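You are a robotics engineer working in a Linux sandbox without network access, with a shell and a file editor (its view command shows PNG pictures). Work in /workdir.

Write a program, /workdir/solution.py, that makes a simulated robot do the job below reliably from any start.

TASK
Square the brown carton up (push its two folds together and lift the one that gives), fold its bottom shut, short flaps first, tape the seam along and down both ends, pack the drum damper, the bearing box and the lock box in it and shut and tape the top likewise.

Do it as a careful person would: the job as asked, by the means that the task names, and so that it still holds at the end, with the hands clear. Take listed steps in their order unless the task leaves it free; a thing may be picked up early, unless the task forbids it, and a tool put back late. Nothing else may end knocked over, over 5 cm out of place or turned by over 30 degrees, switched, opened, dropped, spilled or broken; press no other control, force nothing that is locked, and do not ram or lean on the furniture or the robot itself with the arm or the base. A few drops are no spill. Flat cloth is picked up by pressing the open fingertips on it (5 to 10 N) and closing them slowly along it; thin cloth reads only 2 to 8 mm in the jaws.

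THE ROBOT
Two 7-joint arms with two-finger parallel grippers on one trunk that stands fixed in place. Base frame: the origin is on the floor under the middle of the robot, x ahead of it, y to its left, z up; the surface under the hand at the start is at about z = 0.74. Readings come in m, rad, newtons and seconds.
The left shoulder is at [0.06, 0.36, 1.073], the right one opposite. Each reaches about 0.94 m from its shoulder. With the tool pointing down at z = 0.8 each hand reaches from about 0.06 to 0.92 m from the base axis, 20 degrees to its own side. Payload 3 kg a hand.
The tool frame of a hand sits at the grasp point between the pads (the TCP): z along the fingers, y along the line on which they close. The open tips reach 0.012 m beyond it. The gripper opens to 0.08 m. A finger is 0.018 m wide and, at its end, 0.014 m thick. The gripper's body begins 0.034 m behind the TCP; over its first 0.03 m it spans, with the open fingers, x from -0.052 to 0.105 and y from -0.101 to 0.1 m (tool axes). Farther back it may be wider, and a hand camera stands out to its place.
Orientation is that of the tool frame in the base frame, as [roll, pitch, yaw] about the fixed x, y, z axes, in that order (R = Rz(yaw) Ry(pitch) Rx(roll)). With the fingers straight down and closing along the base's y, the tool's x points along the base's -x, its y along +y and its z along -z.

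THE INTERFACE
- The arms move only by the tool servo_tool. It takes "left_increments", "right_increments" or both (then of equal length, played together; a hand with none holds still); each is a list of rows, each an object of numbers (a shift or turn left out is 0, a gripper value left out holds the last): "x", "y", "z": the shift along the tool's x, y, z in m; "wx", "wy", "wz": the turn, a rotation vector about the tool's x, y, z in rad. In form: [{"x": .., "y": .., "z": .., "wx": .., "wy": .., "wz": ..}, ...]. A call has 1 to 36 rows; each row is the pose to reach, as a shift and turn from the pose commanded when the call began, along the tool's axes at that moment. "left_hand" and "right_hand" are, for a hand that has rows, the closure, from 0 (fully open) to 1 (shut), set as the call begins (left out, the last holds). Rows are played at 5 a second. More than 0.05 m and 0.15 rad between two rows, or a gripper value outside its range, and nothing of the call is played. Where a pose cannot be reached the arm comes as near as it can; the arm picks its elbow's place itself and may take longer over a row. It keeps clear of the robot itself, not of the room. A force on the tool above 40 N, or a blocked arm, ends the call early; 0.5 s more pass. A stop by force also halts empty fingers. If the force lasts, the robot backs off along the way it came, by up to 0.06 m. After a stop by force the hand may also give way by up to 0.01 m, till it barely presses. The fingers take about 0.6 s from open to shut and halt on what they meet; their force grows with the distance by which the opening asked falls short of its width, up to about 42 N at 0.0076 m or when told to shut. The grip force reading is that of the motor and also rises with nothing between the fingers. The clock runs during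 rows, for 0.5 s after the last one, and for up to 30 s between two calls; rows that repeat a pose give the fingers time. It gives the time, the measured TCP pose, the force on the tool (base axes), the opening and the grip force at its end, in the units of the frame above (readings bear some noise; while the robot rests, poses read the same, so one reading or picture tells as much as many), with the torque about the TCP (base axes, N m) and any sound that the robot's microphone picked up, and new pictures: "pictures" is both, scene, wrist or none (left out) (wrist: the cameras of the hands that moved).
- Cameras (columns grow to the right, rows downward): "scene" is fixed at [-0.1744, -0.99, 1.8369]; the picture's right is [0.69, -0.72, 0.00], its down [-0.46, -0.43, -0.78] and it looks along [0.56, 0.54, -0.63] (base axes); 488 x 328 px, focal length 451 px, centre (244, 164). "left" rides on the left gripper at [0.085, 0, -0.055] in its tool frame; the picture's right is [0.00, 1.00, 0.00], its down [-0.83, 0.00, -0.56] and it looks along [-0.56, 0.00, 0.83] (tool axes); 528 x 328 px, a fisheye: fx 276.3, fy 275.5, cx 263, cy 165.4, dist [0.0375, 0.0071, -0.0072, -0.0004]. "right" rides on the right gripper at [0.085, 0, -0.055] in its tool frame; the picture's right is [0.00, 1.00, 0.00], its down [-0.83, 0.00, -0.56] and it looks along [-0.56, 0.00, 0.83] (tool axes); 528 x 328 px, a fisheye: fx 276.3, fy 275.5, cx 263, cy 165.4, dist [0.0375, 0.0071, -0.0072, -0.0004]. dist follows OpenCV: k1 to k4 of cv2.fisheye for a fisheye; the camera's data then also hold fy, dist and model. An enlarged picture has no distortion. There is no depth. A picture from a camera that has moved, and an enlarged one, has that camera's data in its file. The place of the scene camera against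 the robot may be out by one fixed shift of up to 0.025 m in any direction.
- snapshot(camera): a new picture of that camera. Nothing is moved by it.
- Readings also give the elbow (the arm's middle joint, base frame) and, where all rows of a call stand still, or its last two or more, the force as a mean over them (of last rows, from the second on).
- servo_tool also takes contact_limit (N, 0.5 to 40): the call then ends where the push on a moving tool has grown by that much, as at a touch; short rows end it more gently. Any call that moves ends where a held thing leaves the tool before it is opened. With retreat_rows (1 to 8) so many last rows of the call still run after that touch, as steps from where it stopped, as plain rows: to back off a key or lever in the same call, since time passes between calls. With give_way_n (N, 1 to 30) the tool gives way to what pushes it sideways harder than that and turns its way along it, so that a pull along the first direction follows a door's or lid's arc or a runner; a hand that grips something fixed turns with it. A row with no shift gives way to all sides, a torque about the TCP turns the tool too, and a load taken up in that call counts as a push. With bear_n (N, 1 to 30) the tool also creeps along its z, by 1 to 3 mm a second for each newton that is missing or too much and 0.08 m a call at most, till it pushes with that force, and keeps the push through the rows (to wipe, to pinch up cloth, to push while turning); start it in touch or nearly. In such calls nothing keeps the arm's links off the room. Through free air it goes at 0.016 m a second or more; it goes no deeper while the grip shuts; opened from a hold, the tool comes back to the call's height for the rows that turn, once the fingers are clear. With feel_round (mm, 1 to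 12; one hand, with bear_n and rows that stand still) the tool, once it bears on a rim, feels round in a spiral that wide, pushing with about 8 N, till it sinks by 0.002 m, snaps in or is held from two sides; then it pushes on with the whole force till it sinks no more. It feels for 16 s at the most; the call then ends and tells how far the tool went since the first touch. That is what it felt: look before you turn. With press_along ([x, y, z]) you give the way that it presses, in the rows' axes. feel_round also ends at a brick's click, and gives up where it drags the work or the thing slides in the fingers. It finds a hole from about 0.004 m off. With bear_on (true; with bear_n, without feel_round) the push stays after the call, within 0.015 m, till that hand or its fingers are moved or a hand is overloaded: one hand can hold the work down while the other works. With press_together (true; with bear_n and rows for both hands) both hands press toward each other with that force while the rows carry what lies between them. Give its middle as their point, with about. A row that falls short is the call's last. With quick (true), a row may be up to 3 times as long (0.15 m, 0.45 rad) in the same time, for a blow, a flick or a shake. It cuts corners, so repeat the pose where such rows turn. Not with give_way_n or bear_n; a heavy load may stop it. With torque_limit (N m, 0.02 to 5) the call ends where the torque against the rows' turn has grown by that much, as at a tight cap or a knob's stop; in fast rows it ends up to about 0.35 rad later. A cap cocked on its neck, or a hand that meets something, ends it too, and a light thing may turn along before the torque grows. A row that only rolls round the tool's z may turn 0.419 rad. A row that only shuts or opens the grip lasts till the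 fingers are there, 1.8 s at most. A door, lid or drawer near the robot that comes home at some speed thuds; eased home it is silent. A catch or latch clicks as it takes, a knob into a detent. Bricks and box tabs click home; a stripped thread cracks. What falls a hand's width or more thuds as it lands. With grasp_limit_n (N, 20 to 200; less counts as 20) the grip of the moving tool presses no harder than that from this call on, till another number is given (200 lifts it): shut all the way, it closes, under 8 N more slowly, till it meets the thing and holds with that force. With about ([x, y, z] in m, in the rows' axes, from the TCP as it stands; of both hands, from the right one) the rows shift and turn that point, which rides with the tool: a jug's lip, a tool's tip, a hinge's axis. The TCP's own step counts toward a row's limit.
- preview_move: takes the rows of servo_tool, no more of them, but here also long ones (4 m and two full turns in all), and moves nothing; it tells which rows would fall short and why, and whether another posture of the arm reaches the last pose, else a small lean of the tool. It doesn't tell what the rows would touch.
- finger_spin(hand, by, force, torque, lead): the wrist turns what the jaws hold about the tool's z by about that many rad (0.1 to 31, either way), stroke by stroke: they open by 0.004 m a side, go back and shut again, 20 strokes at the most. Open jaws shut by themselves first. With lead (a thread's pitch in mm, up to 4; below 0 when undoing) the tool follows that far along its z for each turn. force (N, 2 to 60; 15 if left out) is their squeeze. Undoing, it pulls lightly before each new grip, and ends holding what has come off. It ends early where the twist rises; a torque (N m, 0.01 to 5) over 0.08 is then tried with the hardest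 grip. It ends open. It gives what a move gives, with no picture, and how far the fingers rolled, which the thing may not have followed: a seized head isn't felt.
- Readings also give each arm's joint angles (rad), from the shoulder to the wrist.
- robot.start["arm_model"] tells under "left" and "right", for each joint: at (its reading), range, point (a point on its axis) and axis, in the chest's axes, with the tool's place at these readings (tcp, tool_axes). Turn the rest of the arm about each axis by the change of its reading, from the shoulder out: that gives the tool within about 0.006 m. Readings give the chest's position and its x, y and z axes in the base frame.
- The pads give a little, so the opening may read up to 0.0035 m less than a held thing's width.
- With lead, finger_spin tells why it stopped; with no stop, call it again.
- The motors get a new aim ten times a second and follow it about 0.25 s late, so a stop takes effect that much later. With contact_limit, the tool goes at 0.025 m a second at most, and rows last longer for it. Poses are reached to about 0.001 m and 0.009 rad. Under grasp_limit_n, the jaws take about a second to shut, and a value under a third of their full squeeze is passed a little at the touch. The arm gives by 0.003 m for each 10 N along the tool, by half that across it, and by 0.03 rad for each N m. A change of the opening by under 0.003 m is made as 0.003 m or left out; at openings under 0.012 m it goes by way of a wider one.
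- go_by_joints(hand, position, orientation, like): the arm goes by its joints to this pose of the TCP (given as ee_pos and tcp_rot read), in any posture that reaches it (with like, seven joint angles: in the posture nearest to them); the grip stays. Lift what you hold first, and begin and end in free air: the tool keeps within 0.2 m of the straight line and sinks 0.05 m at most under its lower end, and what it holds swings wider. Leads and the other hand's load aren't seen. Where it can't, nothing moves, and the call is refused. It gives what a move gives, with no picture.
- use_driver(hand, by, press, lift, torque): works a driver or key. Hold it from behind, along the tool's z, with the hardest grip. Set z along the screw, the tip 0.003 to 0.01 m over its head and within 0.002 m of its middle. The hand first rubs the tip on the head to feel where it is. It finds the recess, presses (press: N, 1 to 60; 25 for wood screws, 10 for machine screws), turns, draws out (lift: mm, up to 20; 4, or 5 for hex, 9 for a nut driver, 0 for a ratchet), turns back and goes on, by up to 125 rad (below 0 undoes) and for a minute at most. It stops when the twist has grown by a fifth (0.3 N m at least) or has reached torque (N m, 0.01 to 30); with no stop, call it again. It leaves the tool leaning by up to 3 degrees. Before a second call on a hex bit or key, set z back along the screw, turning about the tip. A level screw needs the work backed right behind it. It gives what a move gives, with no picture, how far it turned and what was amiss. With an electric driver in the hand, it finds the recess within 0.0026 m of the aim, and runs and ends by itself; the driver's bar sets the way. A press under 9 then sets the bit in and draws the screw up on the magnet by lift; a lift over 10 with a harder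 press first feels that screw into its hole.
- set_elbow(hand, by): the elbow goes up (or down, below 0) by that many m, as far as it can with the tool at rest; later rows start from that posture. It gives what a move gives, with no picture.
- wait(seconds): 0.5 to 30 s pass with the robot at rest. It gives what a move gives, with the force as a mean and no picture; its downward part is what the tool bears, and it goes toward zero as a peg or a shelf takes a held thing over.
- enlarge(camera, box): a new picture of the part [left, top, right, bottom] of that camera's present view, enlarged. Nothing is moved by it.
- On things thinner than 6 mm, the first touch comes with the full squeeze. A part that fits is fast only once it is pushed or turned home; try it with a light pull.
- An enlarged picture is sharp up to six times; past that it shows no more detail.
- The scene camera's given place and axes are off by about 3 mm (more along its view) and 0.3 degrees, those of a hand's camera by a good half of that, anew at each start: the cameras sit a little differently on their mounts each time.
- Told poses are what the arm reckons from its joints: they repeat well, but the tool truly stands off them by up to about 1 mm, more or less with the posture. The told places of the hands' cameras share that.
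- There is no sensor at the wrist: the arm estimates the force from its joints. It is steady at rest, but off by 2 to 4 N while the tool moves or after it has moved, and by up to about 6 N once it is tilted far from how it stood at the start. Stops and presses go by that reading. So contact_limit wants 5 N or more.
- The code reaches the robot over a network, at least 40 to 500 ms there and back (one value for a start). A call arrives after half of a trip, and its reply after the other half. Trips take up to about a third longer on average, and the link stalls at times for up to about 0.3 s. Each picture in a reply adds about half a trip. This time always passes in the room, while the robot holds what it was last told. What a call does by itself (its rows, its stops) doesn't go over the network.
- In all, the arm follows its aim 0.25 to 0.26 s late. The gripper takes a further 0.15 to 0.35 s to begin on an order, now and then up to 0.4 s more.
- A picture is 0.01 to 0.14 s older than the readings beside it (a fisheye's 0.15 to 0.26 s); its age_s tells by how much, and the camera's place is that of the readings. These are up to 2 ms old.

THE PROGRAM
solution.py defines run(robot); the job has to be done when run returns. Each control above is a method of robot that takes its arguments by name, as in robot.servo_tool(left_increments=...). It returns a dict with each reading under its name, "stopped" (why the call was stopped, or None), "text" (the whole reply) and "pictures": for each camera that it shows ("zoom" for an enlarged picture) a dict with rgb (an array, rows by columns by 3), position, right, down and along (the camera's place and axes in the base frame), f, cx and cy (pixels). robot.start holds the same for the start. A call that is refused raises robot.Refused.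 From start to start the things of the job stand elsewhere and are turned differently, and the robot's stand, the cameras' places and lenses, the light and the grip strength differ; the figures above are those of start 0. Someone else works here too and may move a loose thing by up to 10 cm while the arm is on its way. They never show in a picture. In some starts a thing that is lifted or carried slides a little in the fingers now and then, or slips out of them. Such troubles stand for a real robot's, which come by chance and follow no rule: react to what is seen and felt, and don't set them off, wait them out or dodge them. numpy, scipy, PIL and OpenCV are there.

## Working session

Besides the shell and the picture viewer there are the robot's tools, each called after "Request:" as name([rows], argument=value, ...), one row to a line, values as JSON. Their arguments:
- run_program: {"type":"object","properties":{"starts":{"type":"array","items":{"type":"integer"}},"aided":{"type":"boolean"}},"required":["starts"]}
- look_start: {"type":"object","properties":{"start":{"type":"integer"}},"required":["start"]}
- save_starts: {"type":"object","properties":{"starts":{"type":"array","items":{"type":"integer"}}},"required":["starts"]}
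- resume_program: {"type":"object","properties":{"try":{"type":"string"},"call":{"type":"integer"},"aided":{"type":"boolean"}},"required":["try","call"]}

Start 0 reads:
time: 0.0
left_ee_pos: [0.6642, 0.1987, 1.0448]
left_tcp_rot: [3.142, 0.0, 3.141]
left_contact_force: [0.0, 0.0, 0.0]
left_wrist_torque: [0.0, 0.0, 0.0]
left_gripper_width: 0.0801
left_gripper_force: 0.1
left_joint angles: [0.169, 0.255, 0.099, 1.803, -0.028, 1.086, 0.279]
left_elbow: [0.216, 0.3251, 1.358]
right_ee_pos: [0.5608, -0.2712, 1.077]
right_tcp_rot: [3.141, 0.0, 3.14]
right_contact_force: [0.0, 0.0, 0.0]
right_wrist_torque: [0.0, 0.0, 0.0]
right_gripper_width: 0.0801
right_gripper_force: 0.1
right_joint angles: [0.091, -0.119, 0.082, 2.192, 0.01, 1.068, 0.168]
right_elbow: [0.103, -0.349, 1.397]
chest position: [-0.0001, 0.0001, 1.073]
chest axes: [[1.0, -0.0004, 0.0], [0.0004, 1.0, 0.0], [0.0, 0.0, 1.0]]
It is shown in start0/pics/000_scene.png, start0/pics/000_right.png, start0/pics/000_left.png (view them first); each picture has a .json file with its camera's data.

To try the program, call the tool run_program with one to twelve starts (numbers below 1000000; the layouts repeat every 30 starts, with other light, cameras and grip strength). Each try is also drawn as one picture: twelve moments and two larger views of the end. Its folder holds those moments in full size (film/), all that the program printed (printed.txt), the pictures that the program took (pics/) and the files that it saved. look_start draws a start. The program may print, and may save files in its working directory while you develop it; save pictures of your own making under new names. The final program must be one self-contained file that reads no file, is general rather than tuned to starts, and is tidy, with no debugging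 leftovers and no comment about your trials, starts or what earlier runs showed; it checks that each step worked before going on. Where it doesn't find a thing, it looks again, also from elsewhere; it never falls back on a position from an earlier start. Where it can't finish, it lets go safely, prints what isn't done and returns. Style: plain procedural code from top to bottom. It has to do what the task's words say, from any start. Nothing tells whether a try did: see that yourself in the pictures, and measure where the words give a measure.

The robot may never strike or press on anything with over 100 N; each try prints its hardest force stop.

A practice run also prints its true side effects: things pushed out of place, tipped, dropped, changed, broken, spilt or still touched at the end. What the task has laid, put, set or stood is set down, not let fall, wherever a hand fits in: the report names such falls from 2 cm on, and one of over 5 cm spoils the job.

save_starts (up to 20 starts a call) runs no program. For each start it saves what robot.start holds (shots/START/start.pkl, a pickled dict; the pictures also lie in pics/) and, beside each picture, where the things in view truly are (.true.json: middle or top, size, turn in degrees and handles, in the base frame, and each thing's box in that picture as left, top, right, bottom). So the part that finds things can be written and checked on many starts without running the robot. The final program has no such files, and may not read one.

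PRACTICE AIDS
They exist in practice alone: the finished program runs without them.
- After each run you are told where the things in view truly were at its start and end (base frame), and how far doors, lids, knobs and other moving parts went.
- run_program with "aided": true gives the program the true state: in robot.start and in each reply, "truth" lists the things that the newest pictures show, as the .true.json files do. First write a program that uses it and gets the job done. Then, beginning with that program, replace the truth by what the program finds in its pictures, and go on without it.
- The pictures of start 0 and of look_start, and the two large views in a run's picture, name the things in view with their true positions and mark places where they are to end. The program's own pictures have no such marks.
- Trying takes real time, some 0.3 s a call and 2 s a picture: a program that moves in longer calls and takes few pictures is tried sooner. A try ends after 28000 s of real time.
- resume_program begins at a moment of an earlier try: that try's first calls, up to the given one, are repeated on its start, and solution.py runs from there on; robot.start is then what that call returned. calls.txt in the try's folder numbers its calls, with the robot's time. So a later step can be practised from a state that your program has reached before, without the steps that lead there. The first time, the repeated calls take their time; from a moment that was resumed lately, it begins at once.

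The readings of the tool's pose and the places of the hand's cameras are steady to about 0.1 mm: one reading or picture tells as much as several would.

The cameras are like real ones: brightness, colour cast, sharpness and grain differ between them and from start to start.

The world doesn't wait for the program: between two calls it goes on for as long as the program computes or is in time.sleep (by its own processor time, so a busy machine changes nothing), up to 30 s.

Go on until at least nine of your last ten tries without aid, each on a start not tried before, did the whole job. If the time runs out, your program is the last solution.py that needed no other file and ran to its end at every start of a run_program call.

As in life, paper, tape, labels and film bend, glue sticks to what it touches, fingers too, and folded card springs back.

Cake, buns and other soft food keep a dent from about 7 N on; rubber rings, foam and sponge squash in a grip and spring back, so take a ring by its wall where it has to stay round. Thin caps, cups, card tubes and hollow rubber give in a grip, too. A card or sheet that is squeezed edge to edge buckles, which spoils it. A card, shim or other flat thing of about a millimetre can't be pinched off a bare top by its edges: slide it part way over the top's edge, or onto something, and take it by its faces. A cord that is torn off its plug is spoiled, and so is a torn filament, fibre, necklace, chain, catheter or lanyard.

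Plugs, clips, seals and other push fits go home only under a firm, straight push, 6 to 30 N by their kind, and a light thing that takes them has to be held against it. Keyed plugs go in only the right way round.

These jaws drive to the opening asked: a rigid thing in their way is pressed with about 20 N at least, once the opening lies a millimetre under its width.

```bash
cd /workdir; ls -laR . | head -50; cat start0/pics/*.json; nproc; free -g; python3 -c "import cv2, numpy, scipy; print(cv2.__version__, numpy.__version__, scipy.__version__)"; pip list 2>/dev/null
```

```text
.:
total 16
drwxr-xr-x  4 agent agent 4096 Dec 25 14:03 .
drwxr-xr-x 22 root  root  4096 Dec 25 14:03 ..
drwxr-xr-x  2 agent agent 4096 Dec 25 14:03 pics
drwxr-xr-x  3 agent agent 4096 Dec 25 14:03 start0

./pics:
total 8
drwxr-xr-x 2 agent agent 4096 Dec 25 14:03 .
drwxr-xr-x 4 agent agent 4096 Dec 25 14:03 ..

./start0:
total 12
drwxr-xr-x 3 agent agent 4096 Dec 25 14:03 .
drwxr-xr-x 4 agent agent 4096 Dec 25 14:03 ..
drwxr-xr-x 2 agent agent 4096 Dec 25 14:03 pics

./start0/pics:
total 724
drwxr-xr-x 2 agent agent   4096 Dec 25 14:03 .
drwxr-xr-x 3 agent agent   4096 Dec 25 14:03 ..
-rw-r--r-- 1 agent agent    270 Jan  1  1970 000_left.json
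-rw-r--r-- 1 agent agent 223513 Jan  1  1970 000_left.png
-rw-r--r-- 1 agent agent    273 Jan  1  1970 000_right.json
-rw-r--r-- 1 agent agent 230939 Jan  1  1970 000_right.png
-rw-r--r-- 1 agent agent    196 Jan  1  1970 000_scene.json
-rw-r--r-- 1 agent agent 261039 Jan  1  1970 000_scene.png
{"position": [0.5787, 0.2, 1.0985], "right": [0.0006, 1.0, -0.0014], "down": [0.8275, 0.0004, 0.5614], "along": [0.5614, -0.0015, -0.8275], "f": 276.3, "cx": 263.0, "cy": 165.4, "fy": 275.5, "dist": [0.0375, 0.0071, -0.0072, -0.0004], "model": "fisheye", "age_s": 0.211}{"position": [0.476, -0.2692, 1.1313], "right": [0.0005, 1.0, -0.0015], "down": [0.8266, 0.0004, 0.5626], "along": [0.5626, -0.0016, -0.8266], "f": 276.3, "cx": 263.0, "cy": 165.4, "fy": 275.5, "dist": [0.0375, 0.0071, -0.0072, -0.0004], "model": "fisheye", "age_s": 0.227}{"position": [-0.1744, -0.99, 1.8369], "right": [0.6894, -0.7243, 0.0], "down": [-0.4563, -0.4343, -0.7766], "along": [0.5625, 0.5354, -0.63], "f": 450.6, "cx": 244.0, "cy": 164.0, "age_s": 0.103}2
               total        used        free      shared  buff/cache   available
Mem:               3           0           3           0           0           3
Swap:              0           0           0
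4.12.0 2.3.5 1.16.1
```

View /workdir/start0/pics/000_scene.png

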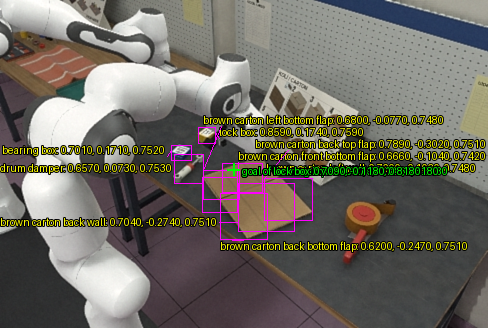

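View /workdir/start0/pics/000_right.png

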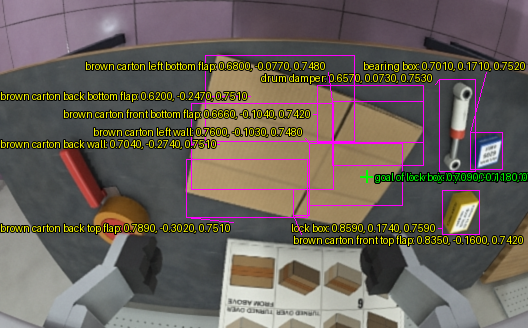

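View /workdir/start0/pics/000_left.png

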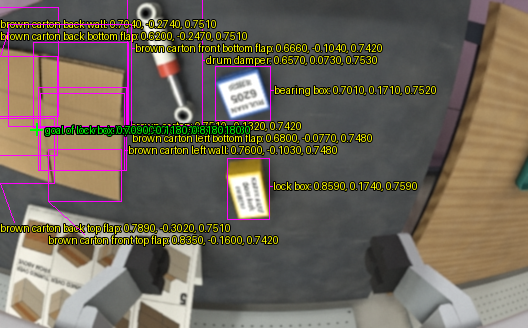

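Request:
save_starts(starts=[0,1,2,3,4,5,6,7,8,9,10,11,12,13,14,15,16,17,18,19])

```text
shots/0: start.pkl, pics/000_scene.true.json, pics/000_right.true.json, pics/000_left.true.json
shots/1: start.pkl, pics/000_scene.true.json, pics/000_right.true.json, pics/000_left.true.json
shots/2: start.pkl, pics/000_scene.true.json, pics/000_right.true.json, pics/000_left.true.json
shots/3: start.pkl, pics/000_scene.true.json, pics/000_right.true.json, pics/000_left.true.json
shots/4: start.pkl, pics/000_scene.true.json, pics/000_right.true.json, pics/000_left.true.json
shots/5: start.pkl, pics/000_scene.true.json, pics/000_right.true.json, pics/000_left.true.json
shots/6: start.pkl, pics/000_scene.true.json, pics/000_right.true.json, pics/000_left.true.json
shots/7: start.pkl, pics/000_scene.true.json, pics/000_right.true.json, pics/000_left.true.json
shots/8: start.pkl, pics/000_scene.true.json, pics/000_right.true.json, pics/000_left.true.json
shots/9: start.pkl, pics/000_scene.true.json, pics/000_right.true.json, pics/000_left.true.json
shots/10: start.pkl, pics/000_scene.true.json, pics/000_right.true.json, pics/000_left.true.json
shots/11: start.pkl, pics/000_scene.true.json, pics/000_right.true.json, pics/000_left.true.json
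shots/12: start.pkl, pics/000_scene.true.json, pics/000_right.true.json, pics/000_left.true.json
shots/13: start.pkl, pics/000_scene.true.json, pics/000_right.true.json, pics/000_left.true.json
shots/14: start.pkl, pics/000_scene.true.json, pics/000_right.true.json, pics/000_left.true.json
shots/15: start.pkl, pics/000_scene.true.json, pics/000_right.true.json, pics/000_left.true.json
shots/16: start.pkl, pics/000_scene.true.json, pics/000_right.true.json, pics/000_left.true.json
shots/17: start.pkl, pics/000_scene.true.json, pics/000_right.true.json, pics/000_left.true.json
shots/18: start.pkl, pics/000_scene.true.json, pics/000_right.true.json, pics/000_left.true.json
shots/19: start.pkl, pics/000_scene.true.json, pics/000_right.true.json, pics/000_left.true.json
```

```bash
cd /workdir; ls -R shots | head -30; cat shots/0/pics/*.true.json; python3 -c "
import pickle
d=pickle.load(open('shots/0/start.pkl','rb'))
for k,v in d.items():
    if k!='pictures': print(k, v)
"
```

```text
shots:
0
1
10
11
12
13
14
15
16
17
18
19
2
3
4
5
6
7
8
9

shots/0:
pics
start.pkl

shots/0/pics:
000_left.json
000_left.png
000_left.true.json
{"time_s": 0.0, "things": [{"name": "brown carton", "centre": [0.751, -0.132, 0.742], "size": [0.21, 0.101, 0.004], "yaw": -108.0, "tilt": 0, "foot_top_z": [0.74, 0.743], "box": [38, 87, 126, 170]}, {"name": "drum damper", "centre": [0.657, 0.073, 0.753], "size": [0.166, 0.026, 0.027], "yaw": 12.0, "tilt": 0, "foot_top_z": [0.74, 0.767], "box": [127, -3, 202, 125]}, {"name": "brown carton inside", "top": [0.709, -0.118, 0.818], "size": [0.198, 0.138], "yaw": -108.0}, {"name": "bearing box", "centre": [0.701, 0.171, 0.752], "size": [0.056, 0.056, 0.024], "yaw": -73.0, "tilt": 0, "foot_top_z": [0.74, 0.764], "box": [215, 66, 270, 120]}, {"name": "lock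 box", "centre": [0.859, 0.174, 0.759], "size": [0.09, 0.05, 0.038], "yaw": 8.0, "tilt": 0, "foot_top_z": [0.74, 0.778], "box": [227, 158, 269, 219]}, {"name": "brown carton back bottom flap", "centre": [0.62, -0.247, 0.751], "handles": [[0.581, -0.27, 0.751]], "moves": "turns", "axis": [-0.31, -0.95, 0.0], "pivot": [0.656, -0.259, 0.751], "now": 0.0, "shut_open": [90.0, 0.0], "box": [-50, 7, 58, 116]}, {"name": "brown carton back wall", "centre": [0.704, -0.274, 0.751], "moves": "turns", "axis": [-0.95, 0.31, 0.0], "pivot": [0.672, -0.374, 0.749], "now": 178.0, "shut_open": [90.0, 0.0], "box": [-41, 56, 57, 155]}, {"name": "brown carton front bottom flap", "centre": [0.666, -0.104, 0.742], "handles": [[0.649, -0.063, 0.742]], "moves": "turns", "axis": [0.31, 0.95, 0.0], "pivot": [0.703, -0.116, 0.742], "now": 0.0, "shut_open": [90.0, 0.0], "box": [8, 24, 131, 126]}, {"name": "brown carton back top flap", "centre": [0.789, -0.302, 0.751], "handles": [[0.817, -0.311, 0.751]], "moves": "turns", "axis": [0.31, 0.95, 0.0], "pivot": [0.752, -0.29, 0.751], "now": 0.0, "shut_open": [90.0, 0.0], "box": [-25, 118, 54, 183]}, {"name": "brown carton left bottom flap", "centre": [0.68, -0.077, 0.748], "handles": [[0.644, -0.09, 0.749]], "moves": "turns", "axis": [-0.31, -0.95, 0.03], "pivot": [0.716, -0.089, 0.748], "now": 0.0, "shut_open": [90.0, 0.0], "box": [33, 42, 128, 127]}, {"name": "brown carton left wall", "centre": [0.76, -0.103, 0.748], "moves": "turns", "axis": [-0.95, 0.31, 0.0], "pivot": [0.737, -0.175, 0.749], "now": 2.0, "shut_open": [90.0, 0.0], "box": [40, 93, 124, 170]}, {"name": "brown carton front top flap", "centre": [0.835, -0.16, 0.742], "handles": [[0.864, -0.169, 0.742]], "moves": "turns", "axis": [-0.31, -0.95, 0.0], "pivot": [0.799, -0.148, 0.742], "now":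 0.0, "shut_open": [90.0, 0.0], "box": [48, 149, 121, 201]}]}{"time_s": 0.0, "things": [{"name": "brown carton", "centre": [0.751, -0.132, 0.742], "size": [0.21, 0.101, 0.004], "yaw": -108.0, "tilt": 0, "foot_top_z": [0.74, 0.743]}, {"name": "drum damper", "centre": [0.657, 0.073, 0.753], "size": [0.166, 0.026, 0.027], "yaw": 12.0, "tilt": 0, "foot_top_z": [0.74, 0.767], "box": [439, 79, 475, 171]}, {"name": "brown carton inside", "top": [0.709, -0.118, 0.818], "size": [0.198, 0.138], "yaw": -108.0}, {"name": "bearing box", "centre": [0.701, 0.171, 0.752], "size": [0.056, 0.056, 0.024], "yaw": -73.0, "tilt": 0, "foot_top_z": [0.74, 0.764], "box": [470, 132, 502, 169]}, {"name": "lock box", "centre": [0.859, 0.174, 0.759], "size": [0.09, 0.05, 0.038], "yaw": 8.0, "tilt": 0, "foot_top_z": [0.74, 0.778], "box": [442, 190, 479, 234]}, {"name": "brown carton back bottom flap", "centre": [0.62, -0.247, 0.751], "handles": [[0.581, -0.27, 0.751]], "moves": "turns", "axis": [-0.31, -0.95, 0.0], "pivot": [0.656, -0.259, 0.751], "now": 0.0, "shut_open": [90.0, 0.0], "box": [205, 55, 354, 141]}, {"name": "brown carton back wall", "centre": [0.704, -0.274, 0.751], "moves": "turns", "axis": [-0.95, 0.31, 0.0], "pivot": [0.672, -0.374, 0.749], "now": 178.0, "shut_open": [90.0, 0.0], "box": [191, 103, 333, 189]}, {"name": "brown carton front bottom flap", "centre": [0.666, -0.104, 0.742], "handles": [[0.649, -0.063, 0.742]], "moves": "turns", "axis": [0.31, 0.95, 0.0], "pivot": [0.703, -0.116, 0.742], "now": 0.0, "shut_open": [90.0, 0.0], "box": [317, 85, 423, 142]}, {"name": "brown carton back top flap", "centre": [0.789, -0.302, 0.751], "handles": [[0.817, -0.311, 0.751]], "moves": "turns", "axis": [0.31, 0.95, 0.0], "pivot": [0.752, -0.29, 0.751], "now": 0.0, "shut_open": [90.0, 0.0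], "box": [186, 159, 307, 217]}, {"name": "brown carton left bottom flap", "centre": [0.68, -0.077, 0.748], "handles": [[0.644, -0.09, 0.749]], "moves": "turns", "axis": [-0.31, -0.95, 0.03], "pivot": [0.716, -0.089, 0.748], "now": 0.0, "shut_open": [90.0, 0.0], "box": [332, 101, 423, 165]}, {"name": "brown carton left wall", "centre": [0.76, -0.103, 0.748], "moves": "turns", "axis": [-0.95, 0.31, 0.0], "pivot": [0.737, -0.175, 0.749], "now": 2.0, "shut_open": [90.0, 0.0], "box": [309, 143, 402, 205]}, {"name": "brown carton front top flap", "centre": [0.835, -0.16, 0.742], "handles": [[0.864, -0.169, 0.742]], "moves": "turns", "axis": [-0.31, -0.95, 0.0], "pivot": [0.799, -0.148, 0.742], "now": 0.0, "shut_open": [90.0, 0.0], "box": [293, 189, 309, 215]}]}{"time_s": 0.0, "things": [{"name": "brown carton", "centre": [0.751, -0.132, 0.742], "size": [0.21, 0.101, 0.004], "yaw": -108.0, "tilt": 0, "foot_top_z": [0.74, 0.743]}, {"name": "drum damper", "centre": [0.657, 0.073, 0.753], "size": [0.166, 0.026, 0.027], "yaw": 12.0, "tilt": 0, "foot_top_z": [0.74, 0.767], "box": [174, 154, 203, 183]}, {"name": "brown carton inside", "top": [0.709, -0.118, 0.818], "size": [0.198, 0.138], "yaw": -108.0}, {"name": "bearing box", "centre": [0.701, 0.171, 0.752], "size": [0.056, 0.056, 0.024], "yaw": -73.0, "tilt": 0, "foot_top_z": [0.74, 0.764], "box": [171, 145, 191, 160]}, {"name": "lock box", "centre": [0.859, 0.174, 0.759], "size": [0.09, 0.05, 0.038], "yaw": 8.0, "tilt": 0, "foot_top_z": [0.74, 0.778], "box": [198, 127, 215, 143]}, {"name": "brown carton back bottom flap", "centre": [0.62, -0.247, 0.751], "handles": [[0.581, -0.27, 0.751]], "moves": "turns", "axis": [-0.31, -0.95, 0.0], "pivot": [0.656, -0.259, 0.751], "now": 0.0, "shut_open": [90.0, 0.0], "box": [220, 193, 267,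 239]}, {"name": "brown carton back wall", "centre": [0.704, -0.274, 0.751], "moves": "turns", "axis": [-0.95, 0.31, 0.0], "pivot": [0.672, -0.374, 0.749], "now": 178.0, "shut_open": [90.0, 0.0], "box": [238, 183, 294, 231]}, {"name": "brown carton front bottom flap", "centre": [0.666, -0.104, 0.742], "handles": [[0.649, -0.063, 0.742]], "moves": "turns", "axis": [0.31, 0.95, 0.0], "pivot": [0.703, -0.116, 0.742], "now": 0.0, "shut_open": [90.0, 0.0], "box": [202, 177, 237, 212]}, {"name": "brown carton back top flap", "centre": [0.789, -0.302, 0.751], "handles": [[0.817, -0.311, 0.751]], "moves": "turns", "axis": [0.31, 0.95, 0.0], "pivot": [0.752, -0.29, 0.751], "now": 0.0, "shut_open": [90.0, 0.0], "box": [264, 178, 312, 220]}, {"name": "brown carton left bottom flap", "centre": [0.68, -0.077, 0.748], "handles": [[0.644, -0.09, 0.749]], "moves": "turns", "axis": [-0.31, -0.95, 0.03], "pivot": [0.716, -0.089, 0.748], "now": 0.0, "shut_open": [90.0, 0.0], "box": [203, 170, 239, 199]}, {"name": "brown carton left wall", "centre": [0.76, -0.103, 0.748], "moves": "turns", "axis": [-0.95, 0.31, 0.0], "pivot": [0.737, -0.175, 0.749], "now": 2.0, "shut_open": [90.0, 0.0], "box": [222, 163, 262, 192]}, {"name": "brown carton front top flap", "centre": [0.835, -0.16, 0.742], "handles": [[0.864, -0.169, 0.742]], "moves": "turns", "axis": [-0.31, -0.95, 0.0], "pivot": [0.799, -0.148, 0.742], "now": 0.0, "shut_open": [90.0, 0.0]}]}stopped None
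text time: 0.0
left_ee_pos: [0.6642, 0.1987, 1.0448]
left_tcp_rot: [3.142, 0.0, 3.141]
left_contact_force: [0.0, 0.0, 0.0]
left_wrist_torque: [0.0, 0.0, 0.0]
left_gripper_width: 0.0801
left_gripper_force: 0.1
left_joint angles: [0.169, 0.255, 0.099, 1.803, -0.028, 1.086, 0.279]
left_elbow: [0.216, 0.3251, 1.358]
right_ee_pos: [0.5608, -0.2712, 1.077]
right_tcp_rot: [3.141, 0.0, 3.14]
right_contact_force: [0.0, 0.0, 0.0]
right_wrist_torque: [0.0, 0.0, 0.0]
right_gripper_width: 0.0801
right_gripper_force: 0.1
right_joint angles: [0.091, -0.119, 0.082, 2.192, 0.01, 1.068, 0.168]
right_elbow: [0.103, -0.349, 1.397]
chest position: [-0.0001, 0.0001, 1.073]
chest axes: [[1.0, -0.0004, 0.0], [0.0004, 1.0, 0.0], [0.0, 0.0, 1.0]]
time 0.0
left_ee_pos [0.6642, 0.1987, 1.0448]
left_tcp_rot [3.142, 0.0, 3.141]
left_contact_force [0.0, 0.0, 0.0]
left_wrist_torque [0.0, 0.0, 0.0]
left_gripper_width 0.0801
left_gripper_force 0.1
left_joint angles [0.169, 0.255, 0.099, 1.803, -0.028, 1.086, 0.279]
left_elbow [0.216, 0.3251, 1.358]
right_ee_pos [0.5608, -0.2712, 1.077]
right_tcp_rot [3.141, 0.0, 3.14]
right_contact_force [0.0, 0.0, 0.0]
right_wrist_torque [0.0, 0.0, 0.0]
right_gripper_width 0.0801
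right_gripper_force 0.1
right_joint angles [0.091, -0.119, 0.082, 2.192, 0.01, 1.068, 0.168]
right_elbow [0.103, -0.349, 1.397]
chest position [-0.0001, 0.0001, 1.073]
chest axes [[1.0, -0.0004, 0.0], [0.0004, 1.0, 0.0], [0.0, 0.0, 1.0]]
arm_model {'left': {'at': [0.17, 0.25482, 0.09896, 1.80275, -0.02827, 1.08612, 0.27873], 'range': [[-2.86234, 2.86234], [-1.72788, 1.72788], [-2.86234, 2.86234], [0.10472, 3.03687], [-2.86234, 2.86234], [-0.57596, 3.12414], [-3.64774, 2.07694]], 'point': [[0.06, 0.36, 0.0], [0.06, 0.36, 0.0], [0.1385, 0.3465, 0.3058], [0.2154, 0.325, 0.2851], [0.5796, 0.2232, 0.1788], [0.5796, 0.2232, 0.1788], [0.6641, 0.1989, 0.0718]], 'axis': [[0.0, 0.0, -1.0], [0.1692, 0.9856, 0.0], [-0.2485, 0.0427, -0.9677], [0.2626, 0.9646, -0.0249], [-0.8503, 0.2436, 0.4666], [0.2754, 0.9613, 0.0001], [0.0007, -0.0003, 1.0]], 'slides': [False, False, False, False, False, False, False], 'tcp': [0.664, 0.199, -0.0282], 'tool_axes': [[-1.0, 0.0004, 0.0007], [0.0004, 1.0, 0.0003], [-0.0007, 0.0003, -1.0]]}, 'right': {'at': [0.09058, -0.11868, 0.08273, 2.19196, 0.01134, 1.06779, 0.16773], 'range': [[-2.86234, 2.86234], [-1.72788, 1.72788], [-2.86234, 2.86234], [0.10472, 3.03687], [-2.86234, 2.86234], [-0.57596, 3.12414], [-3.64774, 2.07694]], 'point': [[0.06, -0.36, 0.0], [0.06, -0.36, 0.0], [0.0227, -0.3634, 0.3138], [0.1034, -0.3492, 0.3235], [0.4742, -0.2857, 0.2108], [0.4742, -0.2857, 0.2108], [0.561, -0.271, 0.1038]], 'axis': [[0.0, 0.0, 1.0], [-0.0904, 0.9959, 0.0], [-0.118, -0.0107, 0.993], [-0.1718, 0.9851, -0.0098], [0.864, 0.1459, -0.4818], [-0.1664, 0.9861, 0.0001], [0.0002, 0.0002, -1.0]], 'slides': [False, False, False, False, False, False, False], 'tcp': [0.561, -0.271, 0.0038], 'tool_axes': [[-1.0, 0.0005, -0.0002], [0.0005, 1.0, 0.0002], [0.0002, 0.0002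, -1.0]]}}
```

```bash
cd /workdir; mkdir -p v; cat > mont.py <<'E'
import sys, cv2, numpy as np
def mont(files, out, cols=3, scale=1.0, label=True):
    ims=[]
    for f in files:
        im=cv2.imread(f)
        im=cv2.resize(im,None,fx=scale,fy=scale,interpolation=cv2.INTER_CUBIC if scale>1 else cv2.INTER_AREA)
        if label: cv2.putText(im,'/'.join(f.split('/')[-3:]),(3,12),0,0.4,(0,255,255),1)
        ims.append(im)
    h=max(i.shape[0] for i in ims); w=max(i.shape[1] for i in ims)
    rows=(len(ims)+cols-1)//cols
    M=np.zeros((rows*h,cols*w,3),np.uint8)
    for k,i in enumerate(ims):
        M[k//cols*h:k//cols*h+i.shape[0],k%cols*w:k%cols*w+i.shape[1]]=i
    cv2.imwrite(out,M)
if __name__=='__main__':
    mont(sys.argv[4:],sys.argv[1],int(sys.argv[2]),float(sys.argv[3]))
E
python3 mont.py v/a.png 3 1 shots/{0,1,2,3,4,5,6,7,8,9,10,11}/pics/000_scene.png
python3 mont.py v/b.png 3 1 shots/{0,1,2,3,4,5,6,7,8,9,10,11}/pics/000_right.png
python3 - <<'E'
import json
for s in range(20):
    T={}
    for c in ['left','right','scene']:
        for t in json.load(open(f'shots/{s}/pics/000_{c}.true.json'))['things']: T[t['name']]=t
    print(s,[ (n,T[n].get('centre',T[n].get('top')),T[n]['size'],T[n]['yaw']) for n in T if 'size' in T[n]], [ (n,T[n]['now']) for n in T if 'wall' in n])
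E
```

```text
0 [('brown carton', [0.751, -0.132, 0.742], [0.21, 0.101, 0.004], -108.0), ('drum damper', [0.657, 0.073, 0.753], [0.166, 0.026, 0.027], 12.0), ('brown carton inside', [0.709, -0.118, 0.818], [0.198, 0.138], -108.0), ('bearing box', [0.701, 0.171, 0.752], [0.056, 0.056, 0.024], -73.0), ('lock box', [0.859, 0.174, 0.759], [0.09, 0.05, 0.038], 8.0)] [('brown carton back wall', 178.0), ('brown carton left wall', 2.0)]
1 [('brown carton', [0.74, -0.182, 0.742], [0.21, 0.101, 0.004], -121.0), ('drum damper', [0.715, 0.014, 0.753], [0.166, 0.026, 0.027], -8.0), ('brown carton inside', [0.702, -0.159, 0.818], [0.198, 0.138], -121.0), ('bearing box', [0.693, 0.201, 0.752], [0.056, 0.056, 0.024], -69.0), ('lock box', [0.84, 0.207, 0.759], [0.09, 0.05, 0.038], -35.0)] [('brown carton back wall', 178.0), ('brown carton right wall', 2.0), ('brown carton left wall', 2.0)]
2 [('brown carton', [0.671, -0.129, 0.742], [0.21, 0.101, 0.004], -80.0), ('drum damper', [0.714, 0.029, 0.753], [0.166, 0.026, 0.027], 2.0), ('brown carton inside', [0.627, -0.137, 0.818], [0.198, 0.138], -80.0), ('bearing box', [0.663, 0.214, 0.752], [0.056, 0.056, 0.024], -69.0), ('lock box', [0.836, 0.125, 0.759], [0.09, 0.05, 0.038], -9.0)] [('brown carton back wall', 178.0), ('brown carton right wall', 2.0), ('brown carton left wall', 2.0)]
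3 [('brown carton', [0.672, -0.145, 0.742], [0.21, 0.101, 0.004], -85.0), ('drum damper', [0.797, 0.063, 0.753], [0.166, 0.026, 0.027], 2.0), ('brown carton inside', [0.627, -0.149, 0.818], [0.198, 0.138], -85.0), ('bearing box', [0.716, 0.176, 0.752], [0.056, 0.056, 0.024], -51.0), ('lock box', [0.905, 0.147, 0.759], [0.09, 0.05, 0.038], -16.0)] [('brown carton back wall', 178.0), ('brown carton right wall', 2.0), ('brown carton left wall', 2.0)]
4 [('brown carton', [0.695, -0.17, 0.742], [0.21, 0.101, 0.004], -105.0), ('drum damper', [0.747, 0.044, 0.753], [0.166, 0.026, 0.027], -24.0), ('brown carton inside', [0.652, -0.158, 0.818], [0.198, 0.138], -105.0), ('bearing box', [0.67, 0.167, 0.752], [0.056, 0.056, 0.024], -118.0), ('lock box', [0.835, 0.206, 0.759], [0.09, 0.05, 0.038], -10.0), ('red tape gun', [0.785, -0.529, 0.769], [0.307, 0.125, 0.058], -2.0), ('leaflet', [0.999, -0.075, 0.873], [0.42, 0.193, 0.265], -98.0)] [('brown carton back wall', 178.0), ('brown carton left wall', 2.0)]
5 [('brown carton', [0.701, -0.161, 0.742], [0.21, 0.101, 0.004], -85.0), ('drum damper', [0.727, 0.02, 0.753], [0.166, 0.026, 0.027], -15.0), ('brown carton inside', [0.656, -0.165, 0.818], [0.198, 0.138], -85.0), ('bearing box', [0.594, 0.164, 0.752], [0.056, 0.056, 0.024], -100.0), ('lock box', [0.716, 0.246, 0.759], [0.09, 0.05, 0.038], 17.0)] [('brown carton back wall', 178.0), ('brown carton left wall', 2.0)]
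6 [('brown carton', [0.692, -0.172, 0.742], [0.21, 0.101, 0.004], -63.0), ('drum damper', [0.761, 0.059, 0.753], [0.166, 0.026, 0.027], -41.0), ('brown carton inside', [0.653, -0.192, 0.818], [0.198, 0.138], -63.0), ('bearing box', [0.61, 0.147, 0.752], [0.056, 0.056, 0.024], -84.0), ('lock box', [0.791, 0.185, 0.759], [0.09, 0.05, 0.038], -11.0), ('red tape gun', [0.762, -0.5, 0.769], [0.307, 0.125, 0.058], 6.0)] [('brown carton back wall', 178.0), ('brown carton left wall', 2.0)]
7 [('drum damper', [0.707, 0.069, 0.753], [0.166, 0.026, 0.027], -24.0), ('brown carton inside', [0.657, -0.159, 0.818], [0.198, 0.138], -110.0), ('bearing box', [0.623, 0.184, 0.752], [0.056, 0.056, 0.024], -77.0), ('lock box', [0.796, 0.163, 0.759], [0.09, 0.05, 0.038], -8.0)] [('brown carton back wall', 178.0), ('brown carton right wall', 2.0), ('brown carton left wall', 2.0)]
8 [('brown carton', [0.707, -0.172, 0.742], [0.21, 0.101, 0.004], -88.0), ('drum damper', [0.737, 0.04, 0.753], [0.166, 0.026, 0.027], -4.0), ('brown carton inside', [0.663, -0.173, 0.818], [0.198, 0.138], -88.0), ('bearing box', [0.603, 0.171, 0.752], [0.056, 0.056, 0.024], -49.0), ('lock box', [0.724, 0.192, 0.759], [0.09, 0.05, 0.038], -20.0)] [('brown carton back wall', 178.0), ('brown carton left wall', 2.0), ('brown carton right wall', 2.0)]
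9 [('brown carton', [0.706, -0.126, 0.742], [0.21, 0.101, 0.004], -93.0), ('drum damper', [0.781, 0.052, 0.753], [0.166, 0.026, 0.027], 9.0), ('brown carton inside', [0.661, -0.124, 0.818], [0.198, 0.138], -93.0), ('bearing box', [0.628, 0.182, 0.752], [0.056, 0.056, 0.024], -91.0), ('lock box', [0.726, 0.237, 0.759], [0.09, 0.05, 0.038], -10.0)] [('brown carton back wall', 178.0), ('brown carton left wall', 2.0)]
10 [('brown carton', [0.722, -0.096, 0.742], [0.21, 0.101, 0.004], -112.0), ('drum damper', [0.742, 0.062, 0.753], [0.166, 0.026, 0.027], -6.0), ('brown carton inside', [0.68, -0.079, 0.818], [0.198, 0.138], -112.0), ('bearing box', [0.603, 0.097, 0.752], [0.056, 0.056, 0.024], -89.0), ('lock box', [0.688, 0.233, 0.759], [0.09, 0.05, 0.038], -33.0)] [('brown carton back wall', 178.0), ('brown carton left wall', 2.0)]
11 [('brown carton', [0.717, -0.159, 0.742], [0.21, 0.101, 0.004], -111.0), ('drum damper', [0.785, 0.017, 0.753], [0.166, 0.026, 0.027], -6.0), ('brown carton inside', [0.675, -0.143, 0.818], [0.198, 0.138], -111.0), ('bearing box', [0.704, 0.188, 0.752], [0.056, 0.056, 0.024], -74.0), ('lock box', [0.861, 0.111, 0.759], [0.09, 0.05, 0.038], -16.0)] [('brown carton back wall', 178.0), ('brown carton right wall', 2.0), ('brown carton left wall', 2.0)]
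12 [('brown carton', [0.734, -0.173, 0.742], [0.21, 0.101, 0.004], -83.0), ('drum damper', [0.674, 0.031, 0.753], [0.166, 0.026, 0.027], 7.0), ('brown carton inside', [0.69, -0.178, 0.818], [0.198, 0.138], -83.0), ('bearing box', [0.631, 0.163, 0.752], [0.056, 0.056, 0.024], -90.0), ('lock box', [0.899, 0.088, 0.759], [0.09, 0.05, 0.038], -24.0)] [('brown carton back wall', 178.0), ('brown carton left wall', 2.0)]
13 [('brown carton', [0.744, -0.111, 0.742], [0.21, 0.101, 0.004], -96.0), ('drum damper', [0.643, 0.063, 0.753], [0.166, 0.026, 0.027], -1.0), ('brown carton inside', [0.7, -0.106, 0.818], [0.198, 0.138], -96.0), ('bearing box', [0.621, 0.185, 0.752], [0.056, 0.056, 0.024], -97.0), ('lock box', [0.759, 0.219, 0.759], [0.09, 0.05, 0.038], 8.0)] [('brown carton back wall', 178.0), ('brown carton left wall', 2.0)]
14 [('brown carton', [0.676, -0.137, 0.742], [0.21, 0.101, 0.004], -78.0), ('drum damper', [0.716, 0.013, 0.753], [0.166, 0.026, 0.027], -2.0), ('brown carton inside', [0.633, -0.146, 0.818], [0.198, 0.138], -78.0), ('bearing box', [0.657, 0.199, 0.752], [0.056, 0.056, 0.024], -57.0), ('lock box', [0.818, 0.191, 0.759], [0.09, 0.05, 0.038], -10.0)] [('brown carton back wall', 178.0), ('brown carton left wall', 2.0)]
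15 [('drum damper', [0.674, 0.04, 0.753], [0.166, 0.026, 0.027], 9.0), ('brown carton inside', [0.731, -0.138, 0.818], [0.198, 0.138], -126.0), ('bearing box', [0.613, 0.206, 0.752], [0.056, 0.056, 0.024], -109.0), ('lock box', [0.718, 0.206, 0.759], [0.09, 0.05, 0.038], 1.0), ('red tape gun', [0.773, -0.576, 0.769], [0.307, 0.125, 0.058], 17.0)] [('brown carton back wall', 178.0), ('brown carton right wall', 2.0), ('brown carton left wall', 2.0)]
16 [('brown carton', [0.654, -0.086, 0.742], [0.21, 0.101, 0.004], -76.0), ('drum damper', [0.75, 0.08, 0.753], [0.166, 0.026, 0.027], 11.0), ('brown carton inside', [0.61, -0.097, 0.818], [0.198, 0.138], -76.0), ('bearing box', [0.649, 0.2, 0.752], [0.056, 0.056, 0.024], -95.0), ('lock box', [0.752, 0.232, 0.759], [0.09, 0.05, 0.038], -30.0)] [('brown carton back wall', 178.0), ('brown carton left wall', 2.0)]
17 [('brown carton', [0.719, -0.174, 0.742], [0.21, 0.101, 0.004], -78.0), ('drum damper', [0.754, 0.09, 0.753], [0.166, 0.026, 0.027], 17.0), ('brown carton inside', [0.675, -0.184, 0.818], [0.198, 0.138], -78.0), ('bearing box', [0.707, 0.2, 0.752], [0.056, 0.056, 0.024], -97.0), ('lock box', [0.886, 0.179, 0.759], [0.09, 0.05, 0.038], -8.0)] [('brown carton left wall', 2.0), ('brown carton back wall', 178.0)]
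18 [('brown carton', [0.71, -0.167, 0.742], [0.21, 0.101, 0.004], -97.0), ('drum damper', [0.752, 0.071, 0.753], [0.166, 0.026, 0.027], -37.0), ('brown carton inside', [0.666, -0.162, 0.818], [0.198, 0.138], -97.0), ('bearing box', [0.597, 0.061, 0.752], [0.056, 0.056, 0.024], -100.0), ('lock box', [0.749, 0.206, 0.759], [0.09, 0.05, 0.038], -23.0)] [('brown carton back wall', 178.0), ('brown carton right wall', 2.0), ('brown carton left wall', 2.0)]
19 [('brown carton', [0.653, -0.234, 0.742], [0.21, 0.101, 0.004], -64.0), ('drum damper', [0.67, -0.067, 0.753], [0.166, 0.026, 0.027], 6.0), ('brown carton inside', [0.613, -0.254, 0.818], [0.198, 0.138], -64.0), ('bearing box', [0.657, 0.088, 0.752], [0.056, 0.056, 0.024], -50.0), ('lock box', [0.87, -0.05, 0.759], [0.09, 0.05, 0.038], -1.0)] [('brown carton back wall', 178.0), ('brown carton right wall', 2.0), ('brown carton left wall', 2.0)]
```

View /workdir/v/a.png

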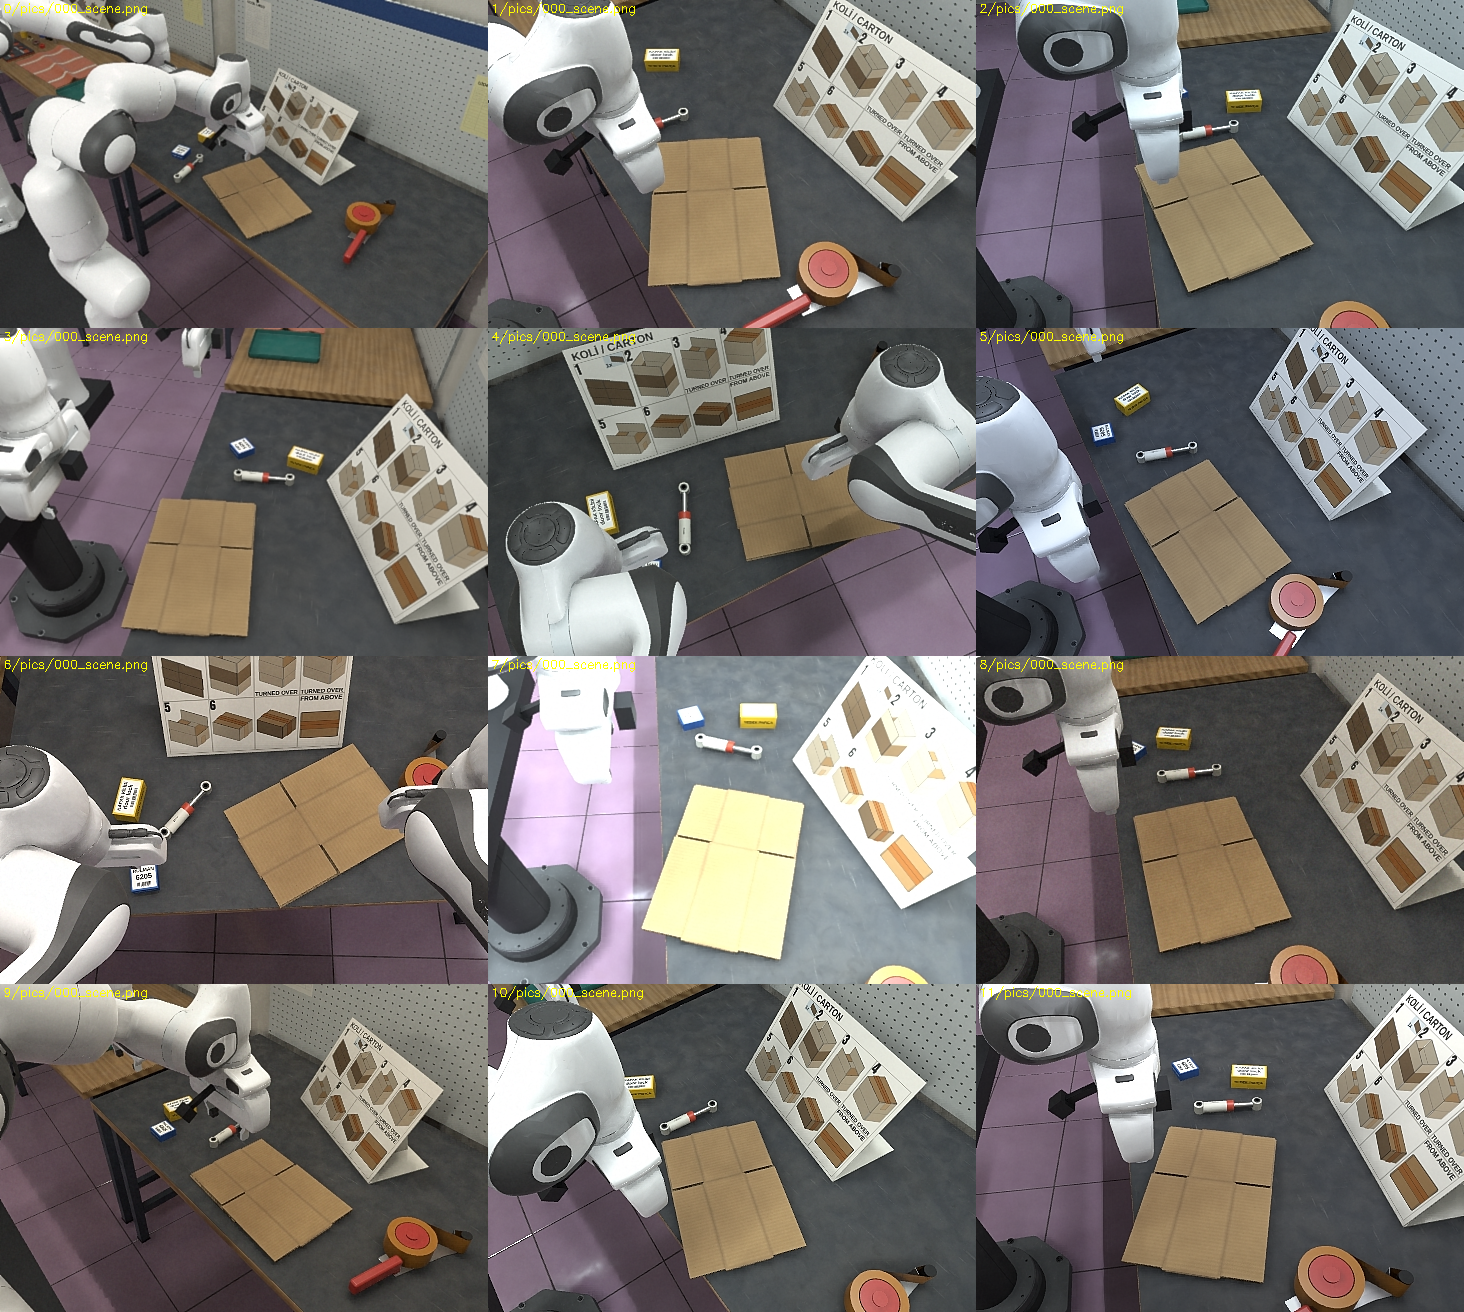

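View /workdir/v/b.png

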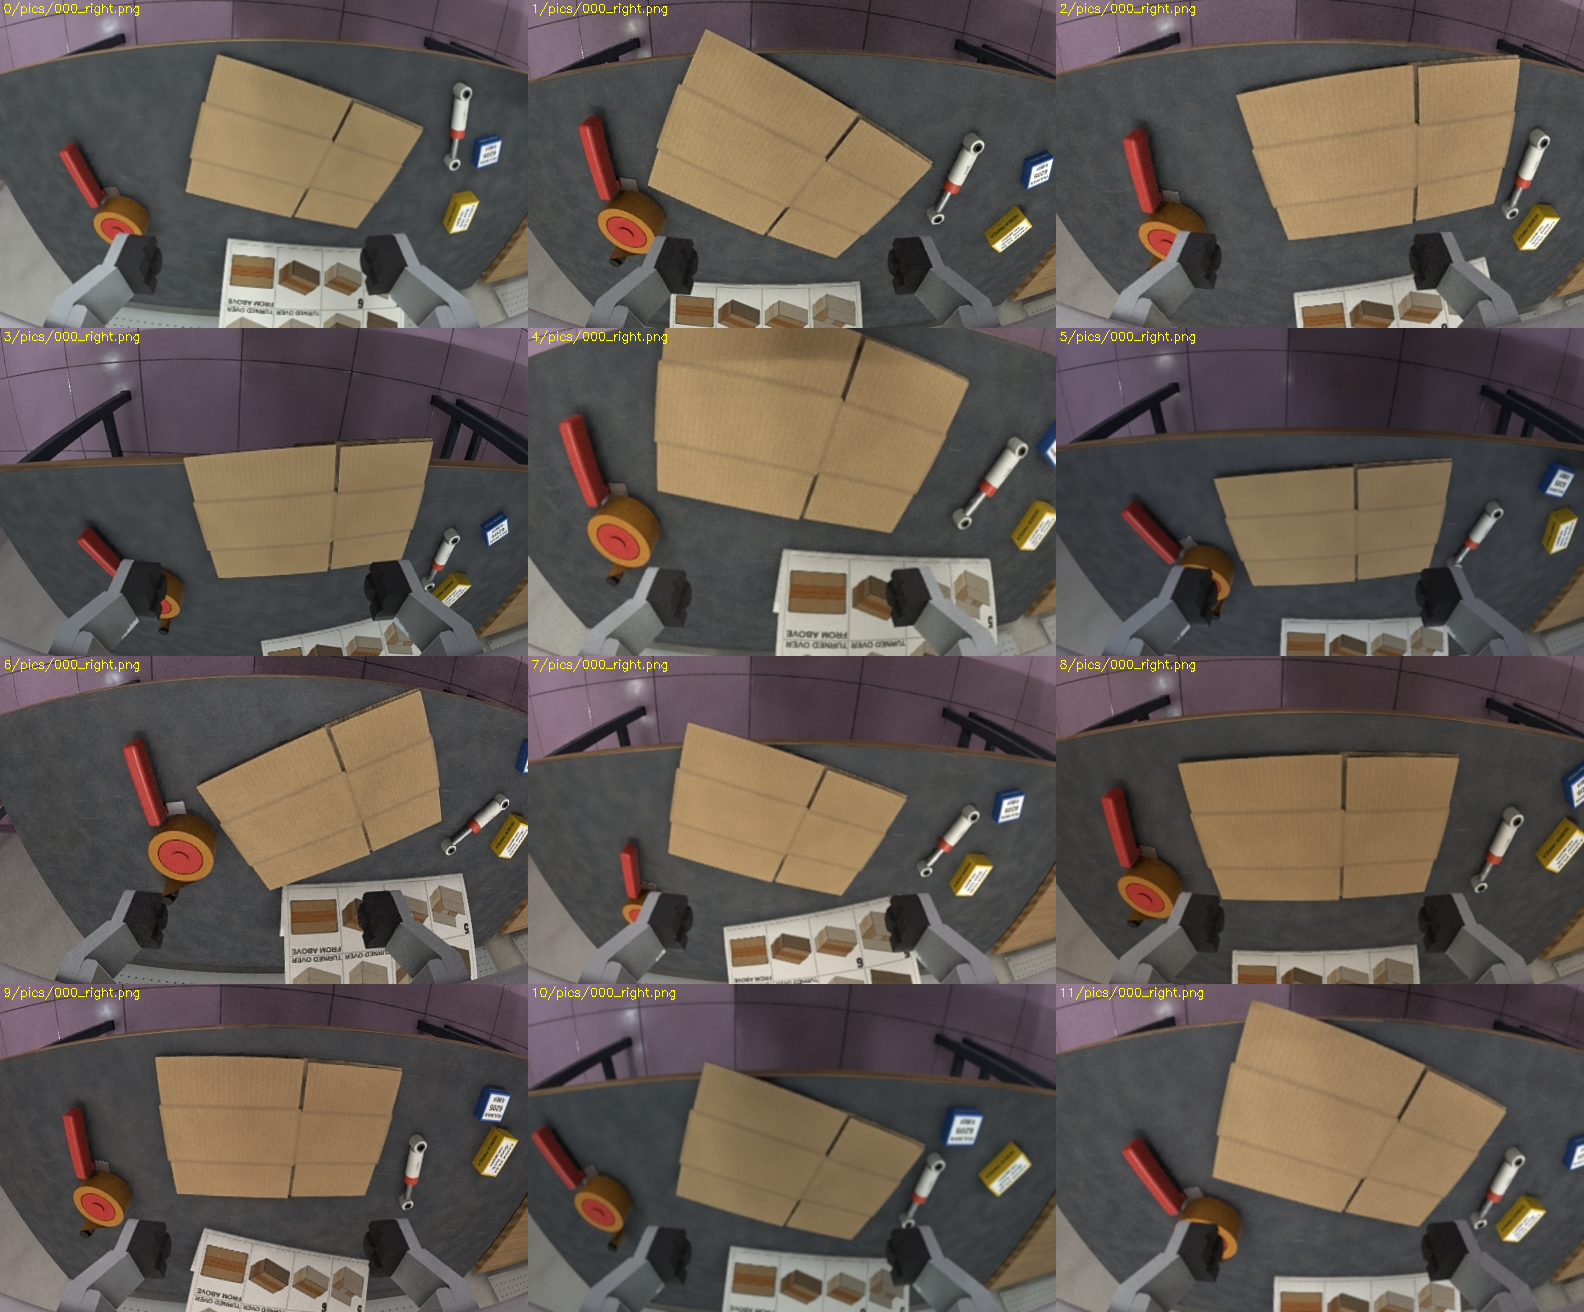

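```bash
cd /workdir; cat > solution.py <<'E'
import numpy as np, cv2, json
from scipy.spatial.transform import Rotation as Rot
def run(robot):
    s=robot.start
    print(json.dumps(s.get('truth'))[:6000])
    r=robot.enlarge(camera='scene',box=[160,0,360,110])
    print(r['text'])
    r=robot.enlarge(camera='scene',box=[160,30,260,100])
    r=robot.enlarge(camera='scene',box=[250,30,350,100])
    def go(hand,p,rpy):
        r=robot.go_by_joints(hand=hand,position=list(p),orientation=list(rpy))
        print(r['text'])
        return r
    go('right',[0.75,-0.50,0.95],[np.pi,0,np.pi])
    r=robot.snapshot(camera='right')
    print(json.dumps(r.get('truth'))[:6000])
    robot.enlarge(camera='right',box=[150,80,400,300])
    go('right',[0.80,-0.50,0.95],[np.pi,0.55,np.pi])
    r=robot.snapshot(camera='right')
    go('right',[0.72,-0.1,0.97],[np.pi,0.45,np.pi])
    r=robot.snapshot(camera='right')
    go('right',[0.72,-0.1,0.97],[np.pi,-0.45,np.pi])
    r=robot.snapshot(camera='right')
E
```

```text
(no output)
```

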